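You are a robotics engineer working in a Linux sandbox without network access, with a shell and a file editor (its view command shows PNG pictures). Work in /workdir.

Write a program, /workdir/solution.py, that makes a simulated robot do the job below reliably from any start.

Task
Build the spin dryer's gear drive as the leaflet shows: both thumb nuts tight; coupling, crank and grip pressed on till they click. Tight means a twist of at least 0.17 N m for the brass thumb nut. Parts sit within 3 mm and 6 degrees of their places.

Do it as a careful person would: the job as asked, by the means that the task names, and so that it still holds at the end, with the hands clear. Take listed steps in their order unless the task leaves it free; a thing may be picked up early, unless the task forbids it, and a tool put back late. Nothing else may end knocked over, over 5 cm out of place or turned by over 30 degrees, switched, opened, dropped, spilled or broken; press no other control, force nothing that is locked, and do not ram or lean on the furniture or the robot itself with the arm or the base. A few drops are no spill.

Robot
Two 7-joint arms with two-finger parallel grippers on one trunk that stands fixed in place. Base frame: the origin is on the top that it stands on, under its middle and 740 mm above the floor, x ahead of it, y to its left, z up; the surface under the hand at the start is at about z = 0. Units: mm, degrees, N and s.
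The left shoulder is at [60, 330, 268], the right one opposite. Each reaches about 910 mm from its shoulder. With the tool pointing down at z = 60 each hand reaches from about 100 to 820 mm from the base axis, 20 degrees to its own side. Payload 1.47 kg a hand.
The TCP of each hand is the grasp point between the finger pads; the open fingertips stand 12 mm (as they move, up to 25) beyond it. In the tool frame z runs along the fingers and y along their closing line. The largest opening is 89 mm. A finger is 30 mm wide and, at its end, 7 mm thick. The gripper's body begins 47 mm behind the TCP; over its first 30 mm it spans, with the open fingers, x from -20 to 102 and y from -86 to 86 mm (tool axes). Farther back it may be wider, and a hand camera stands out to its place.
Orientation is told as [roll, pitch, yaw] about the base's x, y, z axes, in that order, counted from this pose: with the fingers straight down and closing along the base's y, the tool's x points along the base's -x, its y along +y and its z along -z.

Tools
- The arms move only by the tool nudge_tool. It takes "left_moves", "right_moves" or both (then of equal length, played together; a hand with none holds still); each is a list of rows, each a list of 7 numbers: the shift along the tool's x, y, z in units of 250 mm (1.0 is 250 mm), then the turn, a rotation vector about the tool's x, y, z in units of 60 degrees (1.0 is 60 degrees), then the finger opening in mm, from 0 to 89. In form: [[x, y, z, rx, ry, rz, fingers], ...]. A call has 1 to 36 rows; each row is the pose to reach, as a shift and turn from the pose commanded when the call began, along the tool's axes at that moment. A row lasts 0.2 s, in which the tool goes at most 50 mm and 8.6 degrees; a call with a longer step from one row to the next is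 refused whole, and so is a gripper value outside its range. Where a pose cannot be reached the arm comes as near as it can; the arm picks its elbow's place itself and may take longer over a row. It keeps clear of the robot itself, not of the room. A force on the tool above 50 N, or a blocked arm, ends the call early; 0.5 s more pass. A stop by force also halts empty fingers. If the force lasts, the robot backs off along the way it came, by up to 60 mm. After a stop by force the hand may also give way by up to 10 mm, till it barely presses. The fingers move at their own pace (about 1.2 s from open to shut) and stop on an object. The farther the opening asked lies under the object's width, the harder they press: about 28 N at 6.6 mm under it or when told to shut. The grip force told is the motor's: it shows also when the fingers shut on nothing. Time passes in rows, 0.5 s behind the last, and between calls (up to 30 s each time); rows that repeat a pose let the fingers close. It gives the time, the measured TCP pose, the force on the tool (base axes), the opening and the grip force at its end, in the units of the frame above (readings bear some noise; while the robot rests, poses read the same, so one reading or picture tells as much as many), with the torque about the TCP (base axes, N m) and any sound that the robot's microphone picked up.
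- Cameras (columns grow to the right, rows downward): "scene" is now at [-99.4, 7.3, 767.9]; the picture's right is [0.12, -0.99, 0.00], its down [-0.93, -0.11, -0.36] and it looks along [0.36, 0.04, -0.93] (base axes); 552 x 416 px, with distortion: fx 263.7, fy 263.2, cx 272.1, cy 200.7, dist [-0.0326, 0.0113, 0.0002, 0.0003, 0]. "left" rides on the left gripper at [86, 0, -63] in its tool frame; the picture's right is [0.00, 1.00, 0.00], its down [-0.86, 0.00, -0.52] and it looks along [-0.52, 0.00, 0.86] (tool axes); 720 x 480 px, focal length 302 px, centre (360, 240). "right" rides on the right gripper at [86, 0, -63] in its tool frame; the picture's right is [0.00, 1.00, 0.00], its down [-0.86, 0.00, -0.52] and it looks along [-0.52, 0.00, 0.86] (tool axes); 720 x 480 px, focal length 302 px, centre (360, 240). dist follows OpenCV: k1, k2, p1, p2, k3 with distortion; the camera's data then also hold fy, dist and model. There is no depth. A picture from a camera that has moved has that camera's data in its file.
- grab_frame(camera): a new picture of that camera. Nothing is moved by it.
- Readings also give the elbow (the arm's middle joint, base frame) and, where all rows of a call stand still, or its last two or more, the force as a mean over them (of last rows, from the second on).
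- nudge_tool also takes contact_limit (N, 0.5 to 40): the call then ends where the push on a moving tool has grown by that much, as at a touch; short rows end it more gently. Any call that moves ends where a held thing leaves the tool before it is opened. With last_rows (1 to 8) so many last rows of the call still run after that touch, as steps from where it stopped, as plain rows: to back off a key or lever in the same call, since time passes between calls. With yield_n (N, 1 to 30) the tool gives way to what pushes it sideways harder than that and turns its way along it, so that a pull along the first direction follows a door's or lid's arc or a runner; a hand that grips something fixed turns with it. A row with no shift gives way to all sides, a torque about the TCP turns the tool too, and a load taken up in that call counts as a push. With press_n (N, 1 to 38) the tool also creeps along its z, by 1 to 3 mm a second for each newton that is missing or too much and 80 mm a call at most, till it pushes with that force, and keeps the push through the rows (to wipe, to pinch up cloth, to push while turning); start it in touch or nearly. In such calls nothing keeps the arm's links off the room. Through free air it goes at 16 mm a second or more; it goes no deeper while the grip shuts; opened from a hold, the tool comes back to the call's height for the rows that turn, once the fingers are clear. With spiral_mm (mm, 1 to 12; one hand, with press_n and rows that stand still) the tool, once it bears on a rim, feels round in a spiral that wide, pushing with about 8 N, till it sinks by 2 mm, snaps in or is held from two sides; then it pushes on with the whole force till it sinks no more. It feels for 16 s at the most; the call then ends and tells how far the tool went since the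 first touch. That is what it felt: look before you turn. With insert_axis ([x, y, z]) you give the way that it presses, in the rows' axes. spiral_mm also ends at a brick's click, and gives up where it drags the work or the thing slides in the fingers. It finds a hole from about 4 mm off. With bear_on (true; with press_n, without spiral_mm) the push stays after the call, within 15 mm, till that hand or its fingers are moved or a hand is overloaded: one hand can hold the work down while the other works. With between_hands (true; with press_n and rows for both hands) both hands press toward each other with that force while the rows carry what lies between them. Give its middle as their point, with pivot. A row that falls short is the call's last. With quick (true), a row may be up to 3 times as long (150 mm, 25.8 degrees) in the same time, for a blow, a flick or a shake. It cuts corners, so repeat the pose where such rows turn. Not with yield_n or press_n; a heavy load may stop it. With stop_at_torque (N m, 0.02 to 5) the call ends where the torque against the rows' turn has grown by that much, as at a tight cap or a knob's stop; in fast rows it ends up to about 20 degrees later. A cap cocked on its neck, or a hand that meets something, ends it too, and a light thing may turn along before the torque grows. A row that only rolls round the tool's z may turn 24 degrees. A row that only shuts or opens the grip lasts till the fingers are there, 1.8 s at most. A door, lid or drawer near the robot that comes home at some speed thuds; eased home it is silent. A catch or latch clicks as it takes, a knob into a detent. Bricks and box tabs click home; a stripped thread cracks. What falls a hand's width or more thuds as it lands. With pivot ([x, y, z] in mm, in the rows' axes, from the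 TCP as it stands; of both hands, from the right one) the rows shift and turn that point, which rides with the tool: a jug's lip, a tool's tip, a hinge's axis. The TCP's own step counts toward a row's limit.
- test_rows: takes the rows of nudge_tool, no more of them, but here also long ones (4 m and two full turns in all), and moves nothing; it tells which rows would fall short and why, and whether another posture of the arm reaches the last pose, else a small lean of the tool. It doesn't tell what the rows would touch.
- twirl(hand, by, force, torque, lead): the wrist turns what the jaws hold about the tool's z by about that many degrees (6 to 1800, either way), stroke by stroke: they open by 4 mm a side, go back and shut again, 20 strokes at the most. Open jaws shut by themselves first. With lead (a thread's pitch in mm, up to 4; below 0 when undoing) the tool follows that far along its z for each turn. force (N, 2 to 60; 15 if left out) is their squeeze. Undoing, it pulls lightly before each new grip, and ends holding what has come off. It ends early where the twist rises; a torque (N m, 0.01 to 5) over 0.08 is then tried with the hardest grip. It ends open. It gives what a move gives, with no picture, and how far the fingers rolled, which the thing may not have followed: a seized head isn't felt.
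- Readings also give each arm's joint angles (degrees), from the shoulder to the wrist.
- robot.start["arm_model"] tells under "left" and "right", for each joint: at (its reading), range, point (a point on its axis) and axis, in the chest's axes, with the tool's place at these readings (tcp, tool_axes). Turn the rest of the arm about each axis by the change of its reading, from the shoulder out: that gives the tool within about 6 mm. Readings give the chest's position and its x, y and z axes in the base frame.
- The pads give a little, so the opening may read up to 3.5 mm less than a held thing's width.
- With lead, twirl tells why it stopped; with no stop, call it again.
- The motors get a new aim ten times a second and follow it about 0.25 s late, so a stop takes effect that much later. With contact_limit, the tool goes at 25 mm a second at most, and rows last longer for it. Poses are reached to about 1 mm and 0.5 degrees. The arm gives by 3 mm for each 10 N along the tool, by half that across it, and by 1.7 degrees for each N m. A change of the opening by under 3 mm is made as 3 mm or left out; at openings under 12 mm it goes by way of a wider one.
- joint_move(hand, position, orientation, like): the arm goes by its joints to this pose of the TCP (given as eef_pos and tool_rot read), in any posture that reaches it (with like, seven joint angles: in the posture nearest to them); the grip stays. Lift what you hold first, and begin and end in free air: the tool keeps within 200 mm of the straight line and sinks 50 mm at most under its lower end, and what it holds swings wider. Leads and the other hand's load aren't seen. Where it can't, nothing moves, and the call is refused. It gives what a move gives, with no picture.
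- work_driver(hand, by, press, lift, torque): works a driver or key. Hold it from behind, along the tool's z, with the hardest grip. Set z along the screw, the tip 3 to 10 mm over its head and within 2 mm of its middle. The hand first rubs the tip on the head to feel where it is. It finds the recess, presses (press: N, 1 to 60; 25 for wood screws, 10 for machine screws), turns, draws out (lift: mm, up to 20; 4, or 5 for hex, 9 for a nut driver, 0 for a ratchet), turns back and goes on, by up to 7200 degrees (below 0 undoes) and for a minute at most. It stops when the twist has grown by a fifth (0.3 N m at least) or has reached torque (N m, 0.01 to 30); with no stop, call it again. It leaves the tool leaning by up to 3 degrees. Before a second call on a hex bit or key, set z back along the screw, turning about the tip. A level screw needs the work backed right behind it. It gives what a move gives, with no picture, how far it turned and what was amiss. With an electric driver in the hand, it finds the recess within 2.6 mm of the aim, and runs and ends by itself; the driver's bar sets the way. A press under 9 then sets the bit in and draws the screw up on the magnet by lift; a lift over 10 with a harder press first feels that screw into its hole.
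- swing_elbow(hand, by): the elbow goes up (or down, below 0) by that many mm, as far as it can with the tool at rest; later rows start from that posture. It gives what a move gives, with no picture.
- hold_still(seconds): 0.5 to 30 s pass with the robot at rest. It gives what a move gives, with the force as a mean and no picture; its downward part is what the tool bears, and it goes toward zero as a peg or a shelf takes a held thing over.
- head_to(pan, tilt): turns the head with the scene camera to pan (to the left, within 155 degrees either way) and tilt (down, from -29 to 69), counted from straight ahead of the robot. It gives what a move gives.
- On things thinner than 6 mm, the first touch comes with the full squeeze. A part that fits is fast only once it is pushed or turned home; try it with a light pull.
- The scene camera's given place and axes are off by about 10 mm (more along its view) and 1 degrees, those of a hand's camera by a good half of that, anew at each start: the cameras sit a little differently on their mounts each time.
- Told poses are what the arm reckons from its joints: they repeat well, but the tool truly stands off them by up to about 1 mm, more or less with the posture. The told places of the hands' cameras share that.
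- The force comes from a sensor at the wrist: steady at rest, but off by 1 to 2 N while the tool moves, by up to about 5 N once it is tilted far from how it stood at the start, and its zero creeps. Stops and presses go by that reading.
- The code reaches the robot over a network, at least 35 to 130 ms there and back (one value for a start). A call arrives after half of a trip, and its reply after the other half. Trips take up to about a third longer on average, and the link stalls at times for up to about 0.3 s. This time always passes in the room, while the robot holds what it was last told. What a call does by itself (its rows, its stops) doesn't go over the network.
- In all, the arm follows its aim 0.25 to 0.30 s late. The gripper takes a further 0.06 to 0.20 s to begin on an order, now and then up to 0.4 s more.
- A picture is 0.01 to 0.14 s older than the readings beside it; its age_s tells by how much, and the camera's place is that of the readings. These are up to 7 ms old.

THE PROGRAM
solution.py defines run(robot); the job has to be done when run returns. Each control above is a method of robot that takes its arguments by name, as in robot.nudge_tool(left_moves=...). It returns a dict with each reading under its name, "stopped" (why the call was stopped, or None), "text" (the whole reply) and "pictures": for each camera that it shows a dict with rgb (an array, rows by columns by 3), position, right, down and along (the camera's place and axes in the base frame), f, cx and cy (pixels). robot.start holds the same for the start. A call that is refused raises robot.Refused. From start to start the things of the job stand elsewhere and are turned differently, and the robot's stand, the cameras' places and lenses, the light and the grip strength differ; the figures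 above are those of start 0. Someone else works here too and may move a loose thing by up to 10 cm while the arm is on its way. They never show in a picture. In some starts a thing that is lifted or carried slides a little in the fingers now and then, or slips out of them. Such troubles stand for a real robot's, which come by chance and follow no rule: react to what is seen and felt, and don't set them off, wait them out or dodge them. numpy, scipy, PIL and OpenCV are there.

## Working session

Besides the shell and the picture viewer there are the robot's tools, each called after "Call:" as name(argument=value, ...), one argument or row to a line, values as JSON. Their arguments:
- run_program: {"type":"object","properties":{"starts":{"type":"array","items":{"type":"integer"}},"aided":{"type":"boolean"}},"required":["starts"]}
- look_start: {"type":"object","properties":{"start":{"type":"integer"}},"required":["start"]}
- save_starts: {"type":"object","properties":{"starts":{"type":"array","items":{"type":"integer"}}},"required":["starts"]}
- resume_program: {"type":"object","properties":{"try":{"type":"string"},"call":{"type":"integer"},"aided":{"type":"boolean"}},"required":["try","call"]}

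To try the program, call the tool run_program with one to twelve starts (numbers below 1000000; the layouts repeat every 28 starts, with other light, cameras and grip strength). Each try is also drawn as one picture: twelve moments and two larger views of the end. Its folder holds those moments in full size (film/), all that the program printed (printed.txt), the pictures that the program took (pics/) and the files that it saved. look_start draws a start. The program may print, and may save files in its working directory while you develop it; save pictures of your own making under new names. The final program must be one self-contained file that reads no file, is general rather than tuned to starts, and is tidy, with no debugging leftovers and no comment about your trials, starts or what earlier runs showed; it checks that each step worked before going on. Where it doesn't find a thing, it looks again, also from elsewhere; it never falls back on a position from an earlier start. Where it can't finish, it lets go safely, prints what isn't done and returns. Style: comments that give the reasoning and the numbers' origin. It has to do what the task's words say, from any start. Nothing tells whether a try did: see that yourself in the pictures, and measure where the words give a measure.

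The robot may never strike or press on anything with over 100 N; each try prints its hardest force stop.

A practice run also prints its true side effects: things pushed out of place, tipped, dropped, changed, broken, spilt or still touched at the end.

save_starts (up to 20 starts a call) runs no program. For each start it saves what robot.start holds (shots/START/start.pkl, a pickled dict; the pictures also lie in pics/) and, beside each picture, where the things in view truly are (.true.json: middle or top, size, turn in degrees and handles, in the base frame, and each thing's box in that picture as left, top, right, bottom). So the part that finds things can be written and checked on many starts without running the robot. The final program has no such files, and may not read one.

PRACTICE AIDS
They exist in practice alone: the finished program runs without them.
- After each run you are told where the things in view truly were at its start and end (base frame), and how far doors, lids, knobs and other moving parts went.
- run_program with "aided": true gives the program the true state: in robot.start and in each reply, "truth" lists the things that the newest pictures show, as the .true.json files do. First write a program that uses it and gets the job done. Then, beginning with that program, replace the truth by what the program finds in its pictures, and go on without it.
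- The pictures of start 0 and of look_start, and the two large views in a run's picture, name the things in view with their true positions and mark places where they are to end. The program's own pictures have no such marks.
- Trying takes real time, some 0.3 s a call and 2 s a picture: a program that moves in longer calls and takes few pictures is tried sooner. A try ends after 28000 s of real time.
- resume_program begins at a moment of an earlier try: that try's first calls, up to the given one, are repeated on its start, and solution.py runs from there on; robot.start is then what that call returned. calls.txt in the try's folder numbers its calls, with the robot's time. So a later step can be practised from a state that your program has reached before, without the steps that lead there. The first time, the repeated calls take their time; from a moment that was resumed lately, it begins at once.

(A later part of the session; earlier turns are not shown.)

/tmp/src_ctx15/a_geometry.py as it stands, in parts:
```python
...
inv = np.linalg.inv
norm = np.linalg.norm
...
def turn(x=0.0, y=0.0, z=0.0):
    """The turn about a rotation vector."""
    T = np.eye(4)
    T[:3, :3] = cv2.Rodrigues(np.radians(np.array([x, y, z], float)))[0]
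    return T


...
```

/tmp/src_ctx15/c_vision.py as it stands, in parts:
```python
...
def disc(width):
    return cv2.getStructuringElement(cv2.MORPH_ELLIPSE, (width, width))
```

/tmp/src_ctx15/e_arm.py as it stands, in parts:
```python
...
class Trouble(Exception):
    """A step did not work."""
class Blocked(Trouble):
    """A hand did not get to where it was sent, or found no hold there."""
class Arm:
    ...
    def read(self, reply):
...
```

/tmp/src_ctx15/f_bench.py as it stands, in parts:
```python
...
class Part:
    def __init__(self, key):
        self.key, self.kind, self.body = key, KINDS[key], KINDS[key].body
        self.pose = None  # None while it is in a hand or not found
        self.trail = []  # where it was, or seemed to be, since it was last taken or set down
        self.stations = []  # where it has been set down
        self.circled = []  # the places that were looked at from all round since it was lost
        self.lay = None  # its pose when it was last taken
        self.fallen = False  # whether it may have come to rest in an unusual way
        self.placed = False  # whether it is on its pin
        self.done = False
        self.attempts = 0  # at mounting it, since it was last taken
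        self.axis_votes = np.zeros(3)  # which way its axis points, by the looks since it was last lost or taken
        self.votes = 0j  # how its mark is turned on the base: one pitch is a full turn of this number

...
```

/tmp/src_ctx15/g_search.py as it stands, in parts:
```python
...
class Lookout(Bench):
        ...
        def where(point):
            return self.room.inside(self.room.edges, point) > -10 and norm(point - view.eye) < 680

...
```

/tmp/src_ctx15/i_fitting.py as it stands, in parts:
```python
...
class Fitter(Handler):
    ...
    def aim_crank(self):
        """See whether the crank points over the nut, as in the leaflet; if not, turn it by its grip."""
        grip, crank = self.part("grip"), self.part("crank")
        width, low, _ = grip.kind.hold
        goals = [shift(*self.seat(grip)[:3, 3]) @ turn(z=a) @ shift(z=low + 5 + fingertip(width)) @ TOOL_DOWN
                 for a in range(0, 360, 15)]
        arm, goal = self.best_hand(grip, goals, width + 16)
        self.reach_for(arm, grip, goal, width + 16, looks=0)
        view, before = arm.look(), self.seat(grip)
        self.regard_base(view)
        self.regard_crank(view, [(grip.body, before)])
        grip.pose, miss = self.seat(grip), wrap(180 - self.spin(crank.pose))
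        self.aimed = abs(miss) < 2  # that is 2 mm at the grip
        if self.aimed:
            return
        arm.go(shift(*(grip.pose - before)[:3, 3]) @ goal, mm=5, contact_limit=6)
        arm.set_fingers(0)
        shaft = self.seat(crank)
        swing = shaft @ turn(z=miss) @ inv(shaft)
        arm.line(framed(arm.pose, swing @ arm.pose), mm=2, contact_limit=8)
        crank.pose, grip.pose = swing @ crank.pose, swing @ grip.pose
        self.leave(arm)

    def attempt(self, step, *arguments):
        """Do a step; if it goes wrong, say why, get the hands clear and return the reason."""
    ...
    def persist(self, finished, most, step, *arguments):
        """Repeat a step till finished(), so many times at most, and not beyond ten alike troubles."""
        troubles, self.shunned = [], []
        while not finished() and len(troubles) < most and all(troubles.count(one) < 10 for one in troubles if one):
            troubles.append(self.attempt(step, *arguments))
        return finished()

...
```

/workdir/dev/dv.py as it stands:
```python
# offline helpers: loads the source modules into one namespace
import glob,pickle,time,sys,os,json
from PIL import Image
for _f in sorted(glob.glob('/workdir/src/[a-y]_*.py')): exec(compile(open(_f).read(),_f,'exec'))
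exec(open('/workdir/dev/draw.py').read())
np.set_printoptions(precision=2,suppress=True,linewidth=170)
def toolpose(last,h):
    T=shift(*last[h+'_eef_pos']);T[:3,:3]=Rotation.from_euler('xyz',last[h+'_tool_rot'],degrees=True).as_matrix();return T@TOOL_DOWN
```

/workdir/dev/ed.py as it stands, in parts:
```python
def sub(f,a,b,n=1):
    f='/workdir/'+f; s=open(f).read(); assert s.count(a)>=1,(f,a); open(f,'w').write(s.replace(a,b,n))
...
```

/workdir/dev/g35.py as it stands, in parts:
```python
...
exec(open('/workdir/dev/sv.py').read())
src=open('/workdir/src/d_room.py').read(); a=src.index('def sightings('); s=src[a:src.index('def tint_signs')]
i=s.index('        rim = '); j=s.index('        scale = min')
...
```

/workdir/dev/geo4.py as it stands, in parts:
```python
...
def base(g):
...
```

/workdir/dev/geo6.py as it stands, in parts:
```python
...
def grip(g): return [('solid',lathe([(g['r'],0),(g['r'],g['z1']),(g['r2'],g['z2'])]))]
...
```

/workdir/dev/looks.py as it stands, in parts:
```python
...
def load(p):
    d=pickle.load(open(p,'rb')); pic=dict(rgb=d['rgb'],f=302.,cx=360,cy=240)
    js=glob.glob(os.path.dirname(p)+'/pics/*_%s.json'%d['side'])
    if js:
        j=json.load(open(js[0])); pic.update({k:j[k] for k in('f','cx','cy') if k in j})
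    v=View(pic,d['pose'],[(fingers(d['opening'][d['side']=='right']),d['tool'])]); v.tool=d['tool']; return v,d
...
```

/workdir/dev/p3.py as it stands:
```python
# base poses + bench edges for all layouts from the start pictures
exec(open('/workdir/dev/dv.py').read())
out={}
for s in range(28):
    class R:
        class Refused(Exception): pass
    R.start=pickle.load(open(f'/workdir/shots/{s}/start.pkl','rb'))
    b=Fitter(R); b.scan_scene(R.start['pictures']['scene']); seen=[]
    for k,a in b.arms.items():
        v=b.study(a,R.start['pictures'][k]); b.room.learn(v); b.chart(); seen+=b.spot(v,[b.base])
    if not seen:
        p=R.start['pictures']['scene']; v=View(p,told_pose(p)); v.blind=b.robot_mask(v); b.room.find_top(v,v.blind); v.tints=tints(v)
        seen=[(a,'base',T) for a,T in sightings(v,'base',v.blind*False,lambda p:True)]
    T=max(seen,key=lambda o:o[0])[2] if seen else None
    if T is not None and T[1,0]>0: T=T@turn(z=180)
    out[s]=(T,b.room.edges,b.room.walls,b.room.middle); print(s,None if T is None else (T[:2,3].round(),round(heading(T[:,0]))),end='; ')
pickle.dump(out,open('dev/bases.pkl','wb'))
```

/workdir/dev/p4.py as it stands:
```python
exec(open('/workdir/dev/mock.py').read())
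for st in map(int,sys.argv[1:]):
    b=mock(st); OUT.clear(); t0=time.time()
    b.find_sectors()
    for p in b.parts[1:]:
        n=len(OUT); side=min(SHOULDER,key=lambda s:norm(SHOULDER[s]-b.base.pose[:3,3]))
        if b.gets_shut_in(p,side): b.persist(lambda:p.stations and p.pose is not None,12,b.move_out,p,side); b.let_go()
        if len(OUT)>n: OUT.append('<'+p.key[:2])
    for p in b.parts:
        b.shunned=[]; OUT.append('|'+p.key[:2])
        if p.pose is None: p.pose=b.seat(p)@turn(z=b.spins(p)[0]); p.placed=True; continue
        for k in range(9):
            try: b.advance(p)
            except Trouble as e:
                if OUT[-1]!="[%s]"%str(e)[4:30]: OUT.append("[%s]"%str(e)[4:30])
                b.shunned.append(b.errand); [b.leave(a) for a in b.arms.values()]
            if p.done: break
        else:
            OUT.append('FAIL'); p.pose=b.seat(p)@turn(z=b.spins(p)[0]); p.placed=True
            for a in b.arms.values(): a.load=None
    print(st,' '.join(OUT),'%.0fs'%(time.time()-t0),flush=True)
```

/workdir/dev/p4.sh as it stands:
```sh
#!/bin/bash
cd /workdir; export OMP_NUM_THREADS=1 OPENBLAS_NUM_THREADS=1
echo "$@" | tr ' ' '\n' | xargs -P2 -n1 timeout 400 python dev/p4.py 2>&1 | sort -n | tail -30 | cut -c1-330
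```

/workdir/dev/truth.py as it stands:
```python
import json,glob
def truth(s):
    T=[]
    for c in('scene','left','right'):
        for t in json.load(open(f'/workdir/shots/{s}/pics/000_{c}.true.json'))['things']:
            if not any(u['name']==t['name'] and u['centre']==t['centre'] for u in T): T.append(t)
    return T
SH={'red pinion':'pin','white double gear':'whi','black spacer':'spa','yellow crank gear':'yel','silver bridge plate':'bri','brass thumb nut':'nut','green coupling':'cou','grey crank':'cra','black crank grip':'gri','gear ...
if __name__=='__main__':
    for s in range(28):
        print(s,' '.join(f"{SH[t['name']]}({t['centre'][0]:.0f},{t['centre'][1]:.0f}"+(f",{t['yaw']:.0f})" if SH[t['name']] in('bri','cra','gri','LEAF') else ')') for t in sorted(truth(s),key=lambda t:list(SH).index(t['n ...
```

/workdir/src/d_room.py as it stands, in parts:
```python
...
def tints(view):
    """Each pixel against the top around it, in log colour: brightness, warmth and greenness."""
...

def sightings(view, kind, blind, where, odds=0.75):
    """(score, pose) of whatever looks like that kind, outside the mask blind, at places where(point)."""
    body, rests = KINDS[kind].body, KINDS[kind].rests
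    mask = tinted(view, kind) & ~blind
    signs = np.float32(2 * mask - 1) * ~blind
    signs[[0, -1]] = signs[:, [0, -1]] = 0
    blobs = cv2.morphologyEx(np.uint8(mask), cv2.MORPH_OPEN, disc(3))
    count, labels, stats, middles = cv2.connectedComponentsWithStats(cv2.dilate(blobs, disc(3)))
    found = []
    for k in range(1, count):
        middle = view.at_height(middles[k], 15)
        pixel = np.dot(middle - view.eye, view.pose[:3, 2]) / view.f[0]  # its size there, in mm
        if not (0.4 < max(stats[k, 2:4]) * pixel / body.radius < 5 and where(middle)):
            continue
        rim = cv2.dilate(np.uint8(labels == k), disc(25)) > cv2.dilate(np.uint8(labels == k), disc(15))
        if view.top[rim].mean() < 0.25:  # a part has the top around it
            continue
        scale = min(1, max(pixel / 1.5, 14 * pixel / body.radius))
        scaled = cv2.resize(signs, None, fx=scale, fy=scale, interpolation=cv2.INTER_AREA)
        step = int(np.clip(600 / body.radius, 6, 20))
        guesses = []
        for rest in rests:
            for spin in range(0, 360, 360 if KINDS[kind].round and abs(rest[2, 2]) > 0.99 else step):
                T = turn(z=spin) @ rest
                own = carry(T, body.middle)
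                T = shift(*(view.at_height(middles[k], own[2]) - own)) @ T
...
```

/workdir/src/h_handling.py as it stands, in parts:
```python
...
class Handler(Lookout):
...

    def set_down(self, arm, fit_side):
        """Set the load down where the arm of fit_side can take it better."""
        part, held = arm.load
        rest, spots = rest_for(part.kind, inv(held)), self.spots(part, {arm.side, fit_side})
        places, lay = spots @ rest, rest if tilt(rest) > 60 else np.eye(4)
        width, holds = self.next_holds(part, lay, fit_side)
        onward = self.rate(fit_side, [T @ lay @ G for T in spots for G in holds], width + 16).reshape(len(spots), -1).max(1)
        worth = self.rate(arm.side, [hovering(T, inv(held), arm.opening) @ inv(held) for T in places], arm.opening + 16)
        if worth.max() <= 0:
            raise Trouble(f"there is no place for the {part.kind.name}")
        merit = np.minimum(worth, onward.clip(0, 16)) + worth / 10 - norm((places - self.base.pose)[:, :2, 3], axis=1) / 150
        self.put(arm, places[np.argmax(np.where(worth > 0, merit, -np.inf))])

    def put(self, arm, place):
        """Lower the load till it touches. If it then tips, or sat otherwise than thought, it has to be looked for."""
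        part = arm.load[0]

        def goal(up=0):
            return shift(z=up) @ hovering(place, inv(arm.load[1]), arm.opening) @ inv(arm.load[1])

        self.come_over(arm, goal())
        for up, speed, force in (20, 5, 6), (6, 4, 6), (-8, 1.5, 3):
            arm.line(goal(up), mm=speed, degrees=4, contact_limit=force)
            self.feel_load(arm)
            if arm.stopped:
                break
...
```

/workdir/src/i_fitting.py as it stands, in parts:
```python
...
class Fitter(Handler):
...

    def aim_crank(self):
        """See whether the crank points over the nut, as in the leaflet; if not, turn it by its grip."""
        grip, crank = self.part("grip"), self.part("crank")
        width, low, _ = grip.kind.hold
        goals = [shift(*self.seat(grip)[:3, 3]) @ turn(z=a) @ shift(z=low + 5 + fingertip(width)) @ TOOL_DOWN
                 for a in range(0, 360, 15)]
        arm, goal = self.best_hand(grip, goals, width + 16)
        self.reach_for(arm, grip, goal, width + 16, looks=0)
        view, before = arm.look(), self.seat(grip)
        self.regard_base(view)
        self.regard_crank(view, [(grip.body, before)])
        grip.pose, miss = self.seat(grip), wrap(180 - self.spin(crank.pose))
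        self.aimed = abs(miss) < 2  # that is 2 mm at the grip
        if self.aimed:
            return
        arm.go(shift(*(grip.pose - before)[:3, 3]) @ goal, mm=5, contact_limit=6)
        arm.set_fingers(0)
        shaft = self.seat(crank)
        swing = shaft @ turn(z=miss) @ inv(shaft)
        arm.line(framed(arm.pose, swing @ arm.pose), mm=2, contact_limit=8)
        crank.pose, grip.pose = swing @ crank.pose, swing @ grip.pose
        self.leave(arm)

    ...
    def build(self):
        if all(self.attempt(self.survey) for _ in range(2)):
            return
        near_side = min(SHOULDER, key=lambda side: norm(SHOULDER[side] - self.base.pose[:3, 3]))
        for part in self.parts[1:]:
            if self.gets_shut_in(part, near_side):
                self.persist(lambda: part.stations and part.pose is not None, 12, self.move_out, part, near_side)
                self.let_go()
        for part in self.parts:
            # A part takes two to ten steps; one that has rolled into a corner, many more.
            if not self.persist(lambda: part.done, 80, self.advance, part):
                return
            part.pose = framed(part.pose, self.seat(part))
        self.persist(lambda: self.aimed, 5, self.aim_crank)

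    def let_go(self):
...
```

```bash
cd /workdir && cp -r src /tmp/src_ctx16 && python - <<'EOF'
exec(open('dev/ed.py').read())
sub('src/d_room.py','''def sightings(view, kind, blind, where, odds=0.75):''','''def amid_top(view, blob, blind):
    """A part has the top around it; close by that may lie in its shadow, which dims the top but leaves its hue."""
    away = cv2.distanceTransform(np.uint8(~blob), cv2.DIST_L2, 3)
    close, around = (away > 7) & (away <= 12) & ~blind, (away > 7) & (away <= 30)
    same_hue = (abs(view.tints[close][:, 1:]) < [0.13, 0.06]).all(1) | view.top[close]
    return same_hue.sum() > 0.5 * close.sum() and view.top[around].sum() > 0.05 * around.sum()


def sightings(view, kind, blind, where, odds=0.75):''')
sub('src/d_room.py','''        if not (0.4 < max(stats[k, 2:4]) * pixel / body.radius < 5 and where(middle)):
            continue
        rim = cv2.dilate(np.uint8(labels == k), disc(25)) > cv2.dilate(np.uint8(labels == k), disc(15))
        if view.top[rim].mean() < 0.25:  # a part has the top around it
            continue
''','''        if not (0.4 < max(stats[k, 2:4]) * pixel / body.radius < 5 and where(middle) and amid_top(view, labels == k, blind)):
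            continue
''')
sub('src/h_handling.py','''    def set_down(self, arm, fit_side):
        """Set the load down where the arm of fit_side can take it better."""
        part, held = arm.load
''','''    def best_place(self, arm, fit_side):
        """Where the load can be set down so that the arm of fit_side can take it better, if anywhere."""
        part, held = arm.load
''')
sub('src/h_handling.py','''        if worth.max() <= 0:
            raise Trouble(f"there is no place for the {part.kind.name}")
        merit = np.minimum(worth, onward.clip(0, 16)) + worth / 10 - norm((places - self.base.pose)[:, :2, 3], axis=1) / 150
        self.put(arm, places[np.argmax(np.where(worth > 0, merit, -np.inf))])
''','''        merit = np.minimum(worth, onward.clip(0, 16)) + worth / 10 - norm((places - self.base.pose)[:, :2, 3], axis=1) / 150
        return places[np.argmax(np.where(worth > 0, merit, -np.inf))] if worth.max() > 0 else None

    def set_down(self, arm, fit_side):
        """Set the load down for the arm of fit_side; after three failures for this arm; after six back where it lay."""
        part = arm.load[0]
        failures = part.attempts % 7
        part.attempts += 1
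        for side in [fit_side, arm.side][failures // 3:]:
            place = self.best_place(arm, side)
            if place is not None:
                return self.put(arm, place)
        self.put(arm, part.lay)
        raise Blocked(f"held so, there is no better place for the {part.kind.name}")
''')
sub('src/f_bench.py','# at mounting it, since it was last taken','# at mounting it or setting it down, since it was last taken')
sub('src/i_fitting.py','''    def aim_crank(self):
        """See whether the crank points over the nut, as in the leaflet; if not, turn it by its grip."""''','''    def aim_crank(self, leeway):
        """See whether the crank points over the nut, as in the leaflet; if not, turn it by its grip."""''')
sub('src/i_fitting.py','''        self.aimed = abs(miss) < 2  # that is 2 mm at the grip
''','''        self.aimed = abs(miss) < leeway
''')
sub('src/i_fitting.py','''        self.persist(lambda: self.aimed, 5, self.aim_crank)
''','''        for leeway in (2, 2.5, 3, 3.5, 4):  # a degree is a millimetre at the grip; the pins' play can swallow so little
            if not self.aimed:
                self.attempt(self.aim_crank, leeway)
''')
EOF
grep -n "aim_crank\|set_down" dev/x_common.py dev/x3.py dev/p4.py dev/state.py; cat dev/x3.py | head -80; dev/build.sh dev/x_common.py dev/x3.py; python dev/g34.py 052_start215 yellow 90 | tail -8
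```

```text
dev/x3.py:51:    def set_down(s,arm,side): log('SETDOWN',arm.load[0].key,side); super().set_down(arm,side)
dev/x3.py:69:    def aim_crank(s): log('AIM'); super().aim_crank()

import traceback
exec(open('/workdir/dev/draw.py').read())
def show(T): return 'None' if T is None else f'{T[:3,3].round(1)} y{heading(T[:,0]):.1f} t{tilt(T):.1f}'
N=[0]
def save(b,v,items,name,others=()):
    name=f'{b.robot.n:03d}_{name}'
    try: tile([draw(v,items,3,20,others=others),draw(v,items,3,20,others=others,dots=False)],name+'.png')
    except Exception as e: log('draw',e)
    pickle.dump(dict(rgb=v.rgb,pose=v.pose,tool=v.tool,side=[k for k,a in b.arms.items() if getattr(a,'view',None) is v][0] if any(getattr(a,'view',None) is v for a in b.arms.values()) else None,items=[T for _,T in items],opening=[a.opening for a in b.arms.values()],all=[(p.key,p.pose,p.placed) for p in [b.base]+b.parts]),open(name+'.pkl','wb'))
def truth(b,part,T):
    if not b.robot.truth or T is None: return ''
    c=carry(T,part.body.middle)
    ts=[t for t in b.robot.truth if NAMES.get(t['name'])==part.key]
    if not ts: return 'TRUTH unseen'
    t=min(ts,key=lambda t:norm(np.array(t['centre'])-c))
    return f"TRUTH d{(c-np.array(t['centre'])).round(1)} y{t['yaw']} t{t['tilt']} z{t['foot_top_z']}"
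_look=Arm.look
def look(s,picture=None):
    s.view=_look(s,picture); return s.view
Arm.look=look
_print=print
def print(*a,**k):
    if 'file' in k: _print(*a,**k)
    else: _print('!!',*a,file=LOG,flush=True)
class Dev(Fitter):
    def find_again(s,view,part,first):
        T0=part.pose
        if part.placed: return super().find_again(view,part,first)
        try: super().find_again(view,part,first)
        finally:
            T=T0 if part.pose is None else part.pose; o=s.things([part])
            log('  seen',part.key,show(part.pose),'d',(T-T0)[:2,3].round(1),'m%.2f'%view.match(part.body,T,o),truth(s,part,T)); save(s,view,[(part.body,T)],part.key+'_seen',o)
    def take(s,arm,part,G,width,opening):
        log('TAKE',part.key,arm.side,G[:3,3].round(1),'lean %.0f'%(180-tilt(G)),'rate %.1f'%s.rate(arm.side,[part.pose@G],opening,[part])[0],'cpu %.0f'%time.process_time())
        super().take(arm,part,G,width,opening); h=arm.load[1]; T=arm.view.tool@h
        log('  held',h[:3,3].round(1),'m%.2f'%arm.view.match(part.body,T),truth(s,part,T)); save(s,arm.view,[(part.body,T)],part.key+'_shut')
    def regard_load(s,arm,view):
        part,h0=arm.load
        try: T=super().regard_load(arm,view)
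        except Trouble: save(s,view,[(part.body,view.tool@h0)],part.key+'_loadbad'); log(truth(s,part,view.tool@h0)); raise
        log('  load',arm.load[1][:3,3].round(1),turn_of(arm.load[1]@inv(h0)).round(1),'m%.2f'%view.match(part.body,T),truth(s,part,T)); save(s,view,[(part.body,T)],part.key+'_load'); return T
    def regard_base(s,view,hiding=()):
        super().regard_base(view,hiding); log('  base',show(s.base.pose),'m%.2f'%view.match(FITTINGS,s.base.pose,[*hiding,*s.things([s.base])]),' '.join(f'{p.key}:{s.mark_spin(p.key):.0f}({abs(p.votes):.2f})' for p in s.parts if p.placed and p.kind.mark))
    def regard_crank(s,view,hiding):
        super().regard_crank(view,hiding); c=s.part('crank'); log('  crank',show(inv(s.seat(c))@c.pose),'m%.2f'%view.match(c.body,c.pose,hiding)); save(s,view,[(c.body,c.pose)],'crank_on',hiding)
    def mount(s,arm,spin):
        part=arm.load[0]; log('MOUNT',part.key,'spin %.0f'%spin,'rate %.1f'%s.rate(arm.side,[s.seat(part)@turn(z=spin)@inv(arm.load[1])],arm.opening+8)[0]); super().mount(arm,spin)
    def insert(s,arm,z,slack):
        p=arm.pose; log('  insert to z %.1f'%z); super().insert(arm,z,slack); log('  gap %.1f'%(arm.pose[2,3]-z),'side',(arm.pose-p)[:2,3].round(1))
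    def set_down(s,arm,side): log('SETDOWN',arm.load[0].key,side); super().set_down(arm,side)
    def inspect(s,view,part):
        T0=part.pose
        try: return super().inspect(view,part)
        finally:
            T=T0 if part.pose is None else part.pose; o=s.things([part])
            log('  INSPECT',part.key,show(inv(s.seat(part))@T),'m%.2f'%view.match(part.body,T,o),truth(s,part,T)); save(s,view,[(part.body,T)],part.key+'_after',o)
    def screw(s,nut): log('SCREW'); super().screw(nut)
    def press(s,part): log('PRESS',part.key); super().press(part)
    def search(s,views=()):
        s.searches=getattr(s,'searches',0)+1
        if s.searches>CAP-5: raise RuntimeError('too many searches')
        log('SEARCH'); super().search(views); log('  found',' '.join(p.key+str(p.pose[:2,3].round())+('' if tilt(p.pose)<5 else 't%.0f'%tilt(p.pose)) for p in [s.base]+s.parts if p.pose is not None and not p.placed))
    def attempt(s,step,*a):
        r=super().attempt(step,*a); s.troubles=getattr(s,'troubles',0)+bool(r)
        if s.troubles>CAP: raise RuntimeError('too many troubles')
        return r
    def drag(s,part): log('DRAG',part.key); super().drag(part)
    def aim_crank(s): log('AIM'); super().aim_crank()
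    def circle(s,place):
        log('CIRCLE',place.round()); views=super().circle(place); s.circ=(views,place,s.things()); return views
_fs=free_sightings
def free_sightings(views,kind,near,others,on_top):
    t0=time.process_time(); res=_fs(views,kind,near,others,on_top); score,T=max(res,key=lambda o:o[0],default=(0,None)); b=BENCH[0]; part=b.part(kind)
    log('  FREE',kind,'%.2f'%score,show(T),'on base',show(None if T is None else inv(b.base.pose)@T),truth(b,part,T),'%.0fs'%(time.process_time()-t0))
    name=f'{b.robot.n:03d}_{kind}_free'
    pickle.dump(dict(views=[(cv2.imencode('.png',v.rgb)[1],v.pose,v.tool,v.f,v.centre,np.packbits(v.blind),np.packbits(v.top)) for v in views],kind=kind,near=near,on_top=on_top,T=T,truth=b.robot.truth,
        things=[(p.key,p.pose) for p in [b.base]+b.parts if p.pose is not None]+[('rest',U) for _,U in b.rest]),open(name+'.pkl','wb'))
    if T is not None: tile([draw(v,[(part.body,T)],2,40,others=others) for v in views],name+'.png')
    return res
23 right dist 499 blind 0.00 tinted 0.76 D [-0.95  1.45  0.38] insight True [(0.43, array([2., 1.]))]
46 left dist 475 blind 0.04 tinted 0.75 D [-0.55  1.52  0.43] insight False []
52 left dist 483 blind 0.56 tinted 0.45 D [-0.74  1.49  0.4 ] insight False []
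59 right dist 750 blind 1.00 tinted 0.00 D  insight False []
67 right dist 421 blind 0.00 tinted 0.83 D [-0.65  1.56  0.43] insight True [(0.49, array([-0., -1.]))]
70 right dist 403 blind 0.00 tinted 0.83 D [-0.7   1.33  0.34] insight True [(0.59, array([ 0., -1.]))]
81 right dist 451 blind 0.00 tinted 0.82 D [-0.96  1.53  0.42] insight True [(0.38, array([ 2., -0.]))]
85 right dist 515 blind 0.04 tinted 0.77 D [-1.03  1.53  0.42] insight True [(0.46, array([1., 1.]))]
```

```bash
cd /workdir && sed -i 's/def aim_crank(s): log(.AIM.); super().aim_crank()/def aim_crank(s,leeway): log("AIM",leeway); super().aim_crank(leeway)/' dev/x3.py && grep -n "CRANK_ARM =" src/b_things.py; for r in runs/04[6-8]_* runs/052_*; do [ -f $r/log.txt ] && echo $r $(grep -v "^#" $r/log.txt | sed -n '/AIM/,$p' | grep "  crank" | sed 's/.*\] //' | awk '{print $1}' | tr '\n' ' '); done | tail -45
```

```text
67:CRANK_ARM = 61.0
runs/046_start135
runs/047_start142 y179.1
runs/047_start143 y177.7 y-179.8
runs/047_start144 y-179.5
runs/047_start145 y-175.9 y-179.2
runs/047_start146 y172.2 y-180.0
runs/047_start147 y175.6 y-179.3
runs/047_start148 y178.4
runs/047_start149 y-180.0
runs/047_start150 y173.1 y-179.8
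runs/047_start151 y174.3 y179.6
runs/047_start152 y171.7 y178.5
runs/047_start153 y173.6 y-180.0
runs/048_start42 y179.2
runs/048_start43 y-175.6 y-177.4 y-177.3 y-178.2
runs/048_start44 y177.9 y-179.9
runs/048_start45 y178.9
runs/048_start46 y-177.8 y-179.2
runs/048_start47 y179.1
runs/048_start48 y-176.5 y-177.7 y-177.7 y-177.4 y-178.8
runs/048_start49 y-177.2 y179.9
runs/048_start50 y-179.5
runs/048_start51 y177.5 y-179.7
runs/048_start52 y-179.9
runs/048_start53 y-174.3 y180.0
runs/052_start215
runs/052_start221 y178.5
runs/052_start223 y-178.5
```

```bash
cd /workdir && python - <<'EOF'
exec(open('dev/ed.py').read())
sub('src/i_fitting.py','def aim_crank(self, leeway):','def aim_crank(self, play):')
sub('src/i_fitting.py','''        self.aimed = abs(miss) < leeway
''','''        self.aimed = abs(miss) < 2 + play / 3  # the task's 3 mm at the grip are 2.8 degrees
''')
sub('src/i_fitting.py','swing = shaft @ turn(z=miss) @ inv(shaft)','swing = shaft @ turn(z=miss + np.sign(miss) * play) @ inv(shaft)')
sub('src/i_fitting.py','''        for leeway in (2, 2.5, 3, 3.5, 4):  # a degree is a millimetre at the grip; the pins' play can swallow so little
            if not self.aimed:
                self.attempt(self.aim_crank, leeway)
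''','''        for play in np.linspace(0, 2, 6):  # the pins' play can swallow a small turn, so each goes a little farther
            if not self.aimed:
                self.attempt(self.aim_crank, play)
''')
EOF
dev/build.sh dev/x_common.py dev/x3.py; time dev/p4.sh 14 4 11 19 22 27 1 3 7 25
```

```text
1 |pi r16 M16 |wh r20 M18 |sp r22 M8 |ye l19 M11 |br r17 M20 |nu r16 M13 s168 |nu r12 M13 s168 |co r12 M23 |cr r13/55 r13 M25 |gr r26/55 r18 M26 32s
3 |pi r15/25 l19 M17 |wh r26/45 l20 M18 |sp r10 M11 |ye r26/25 r23 M24 |br l26 M20 |nu l26 M10 s168 |nu l14 M14 s168 |co r9/45 l19 M23 |cr l19/90 r19/41 r21 r26 l11 FAIL |gr l24/104 l19/55 l25 l19 l25 FAIL 73s
4 |pi l16 M16 |wh l19/25 l16 M17 |sp l12 M8 |ye l18 M17 |br l24 M17 |nu l16 M11 s168 |nu l11 M13 s168 |co l14 M19 |cr l24/55 l18 M18 |gr l26/83 l26/69 l22 l20 l17 FAIL 46s
7 |pi r16 M14 |wh r17/45 r18 M14 |sp r12 M8 |ye r17 M15 |br r15 M14 |nu r26/25 r13 M10 s168 |nu r14 M10 s168 |co r19 M15 |cr r23/55 r14 M16 |gr r17/125 r26/55 r19 r16 r17 FAIL 48s
11 |pi r14 M16 |wh l24 M19 |sp l19 M15 |ye r19 M18 |br r14 M16 |nu l24/45 r14 M13 s168 |nu r11 M11 s168 |co r11 M17 |cr r13/48 r14 M19 |gr r3/62 r19 M23 40s
14 |pi l16 M14 |wh r16 M11 |sp l13/25 l16 M15 |ye r19 M13 |br r17 M12 |nu r14 M11 s168 |nu r22/25 r12 M5 s168 |co l15/25 l16 M12 |cr r26/55 r14 M15 |gr r26/55 r21 M20 50s
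19 |pi l21 M17 |wh r21 M19 |sp l19 M8 |ye r8/45 r26 M23 |br l26 M20 |nu r22 M15 s168 |nu r18 M13 s168 |co l26 M23 |cr l7/90 r19/41 r26/25 r25 r26 FAIL |gr l17/90 r25/69 r26 r24 l16 FAIL 62s
22 |pi l26/25 l21 M20 |wh l20/25 l17 M19 |sp r12 M9 |ye r22 M22 |br l26 M21 |nu r11 M14 s168 |nu r12 M13 s168 |co l26 M24 |cr l21/90 r22/62 r18 r21 r14 FAIL |gr r21/90 l13/55 l26 l26 l25 FAIL 63s
25 |pi r22 M18 |wh r20 M21 |sp r13 M12 |ye l17 M19 |br l26 M20 |nu r26 M16 s168 |nu l14 M13 s168 |co l26 M22 |cr r10/90 r15/55 r17 r19 l10 FAIL |gr r15/69 r19 M26 42s
27 |pi r15/25 r20 M12 |wh r26/25 r16 M12 |sp r14 M7 |ye r17 M13 |br r18 M13 |nu l19 M15 s168 |nu r12 M9 s168 |co r13 M14 |cr r23/55 r14 M15 |gr r26/55 r18 M18 43s
real	4m34.977s
user	8m12.230s
sys	0m8.472s
```

```bash
cd /workdir && grep -n "def take" -A4 dev/p4.py
```

```text
(no output)
```

```bash
cd /workdir && cat dev/p4.py; grep -n "def take" -A4 dev/p3.py dev/mock*.py dev/p[0-9].py 2>/dev/null | head -30
```

```text
exec(open('/workdir/dev/mock.py').read())
for st in map(int,sys.argv[1:]):
    b=mock(st); OUT.clear(); t0=time.time()
    b.find_sectors()
    for p in b.parts[1:]:
        n=len(OUT); side=min(SHOULDER,key=lambda s:norm(SHOULDER[s]-b.base.pose[:3,3]))
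        if b.gets_shut_in(p,side): b.persist(lambda:p.stations and p.pose is not None,12,b.move_out,p,side); b.let_go()
        if len(OUT)>n: OUT.append('<'+p.key[:2])
    for p in b.parts:
        b.shunned=[]; OUT.append('|'+p.key[:2])
        if p.pose is None: p.pose=b.seat(p)@turn(z=b.spins(p)[0]); p.placed=True; continue
        for k in range(9):
            try: b.advance(p)
            except Trouble as e:
                if OUT[-1]!="[%s]"%str(e)[4:30]: OUT.append("[%s]"%str(e)[4:30])
                b.shunned.append(b.errand); [b.leave(a) for a in b.arms.values()]
            if p.done: break
        else:
            OUT.append('FAIL'); p.pose=b.seat(p)@turn(z=b.spins(p)[0]); p.placed=True
            for a in b.arms.values(): a.load=None
    print(st,' '.join(OUT),'%.0fs'%(time.time()-t0),flush=True)
dev/mock.py:14:    def take(s,arm,part,G,w,o):
dev/mock.py-15-        OUT.append('%s%.0f'%(arm.side[0],s.rate(arm.side,[part.pose@G],o,[part])[0])+('' if G[2,2]<-.99 else '/%.0f'%(180-tilt(G))))
dev/mock.py-16-        s.reach_for(arm,part,part.pose@G,o); arm.opening=w; arm.asked=0; arm.load=part,inv(G); part.lay=part.pose; part.lose(part.pose[:3,3]); s.leave(arm)
dev/mock.py-17-    def mount(s,arm,spin):
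dev/mock.py-18-        part,h=arm.load; T=s.seat(part)@turn(z=spin); OUT.append('M%.0f'%s.rate(arm.side,[T@inv(h)],arm.opening+8)[0])
--
dev/p1.py:14:def take(arm,part,G,w): print('   take',arm.side,G[:3,3],'lean',round(180-tilt(G)),'world',round(180-tilt(part.pose@G)),b.rate(arm.side,[part.pose@G],w+16,[part]))
dev/p1.py-15-b.take=take
dev/p1.py-16-for p in b.parts:
dev/p1.py-17-    t=time.time()
dev/p1.py-18-    try:
```

```bash
cd /workdir && sed -i 's/arm.load=part,inv(G); part.lay=part.pose;/arm.load=part,inv(G); part.lay=part.pose; part.attempts=0;/' dev/mock.py && time dev/p4.sh 14 4 11 19 22 27 1 3 7 25
```

```text
1 |pi r16 M16 |wh r20 M18 |sp r22 M8 |ye l19 M11 |br r17 M20 |nu r16 M13 s168 |nu r12 M13 s168 |co r12 M23 |cr r13/55 r13 M25 |gr r26/55 r18 M26 32s
3 |pi r15/25 l19 M17 |wh r26/45 l20 M18 |sp r10 M11 |ye r26/25 r23 M24 |br l26 M20 |nu l26 M10 s168 |nu l14 M14 s168 |co r9/45 l19 M23 |cr l19/90 r19/41 r21 M26 |gr l24/104 l19/55 l25 M18 65s
4 |pi l16 M16 |wh l19/25 l16 M17 |sp l12 M8 |ye l18 M17 |br l24 M17 |nu l16 M11 s168 |nu l11 M13 s168 |co l14 M19 |cr l24/55 l18 M18 |gr l26/83 l26/69 l22 M20 42s
7 |pi r16 M14 |wh r17/45 r18 M14 |sp r12 M8 |ye r17 M15 |br r15 M14 |nu r26/25 r13 M10 s168 |nu r14 M10 s168 |co r19 M15 |cr r23/55 r14 M16 |gr r17/125 r26/55 r19 M20 44s
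11 |pi r14 M16 |wh l24 M19 |sp l19 M15 |ye r19 M18 |br r14 M16 |nu l24/45 r14 M13 s168 |nu r11 M11 s168 |co r11 M17 |cr r13/48 r14 M19 |gr r3/62 r19 M23 39s
14 |pi l16 M14 |wh r16 M11 |sp l13/25 l16 M15 |ye r19 M13 |br r17 M12 |nu r14 M11 s168 |nu r22/25 r12 M5 s168 |co l15/25 l16 M12 |cr r26/55 r14 M15 |gr r26/55 r21 M20 49s
19 |pi l21 M17 |wh r21 M19 |sp l19 M8 |ye r8/45 r26 M23 |br l26 M20 |nu r22 M15 s168 |nu r18 M13 s168 |co l26 M23 |cr l7/90 r19/41 r26/25 r25 M26 |gr l17/90 r25/69 r26 M26 55s
22 |pi l26/25 l21 M20 |wh l20/25 l17 M19 |sp r12 M9 |ye r22 M22 |br l26 M21 |nu r11 M14 s168 |nu r12 M13 s168 |co l26 M24 |cr l21/90 r22/62 r18 M25 |gr r21/90 l13/55 l26 M25 55s
25 |pi r22 M18 |wh r20 M21 |sp r13 M12 |ye l17 M19 |br l26 M20 |nu r26 M16 s168 |nu l14 M13 s168 |co l26 M22 |cr r10/90 r15/55 r17 M26 |gr r15/69 r19 M26 40s
27 |pi r15/25 r20 M12 |wh r26/25 r16 M12 |sp r14 M7 |ye r17 M13 |br r18 M13 |nu l19 M15 s168 |nu r12 M9 s168 |co r13 M14 |cr r23/55 r14 M15 |gr r26/55 r18 M18 41s
real	4m15.536s
user	7m36.247s
sys	0m9.741s
```

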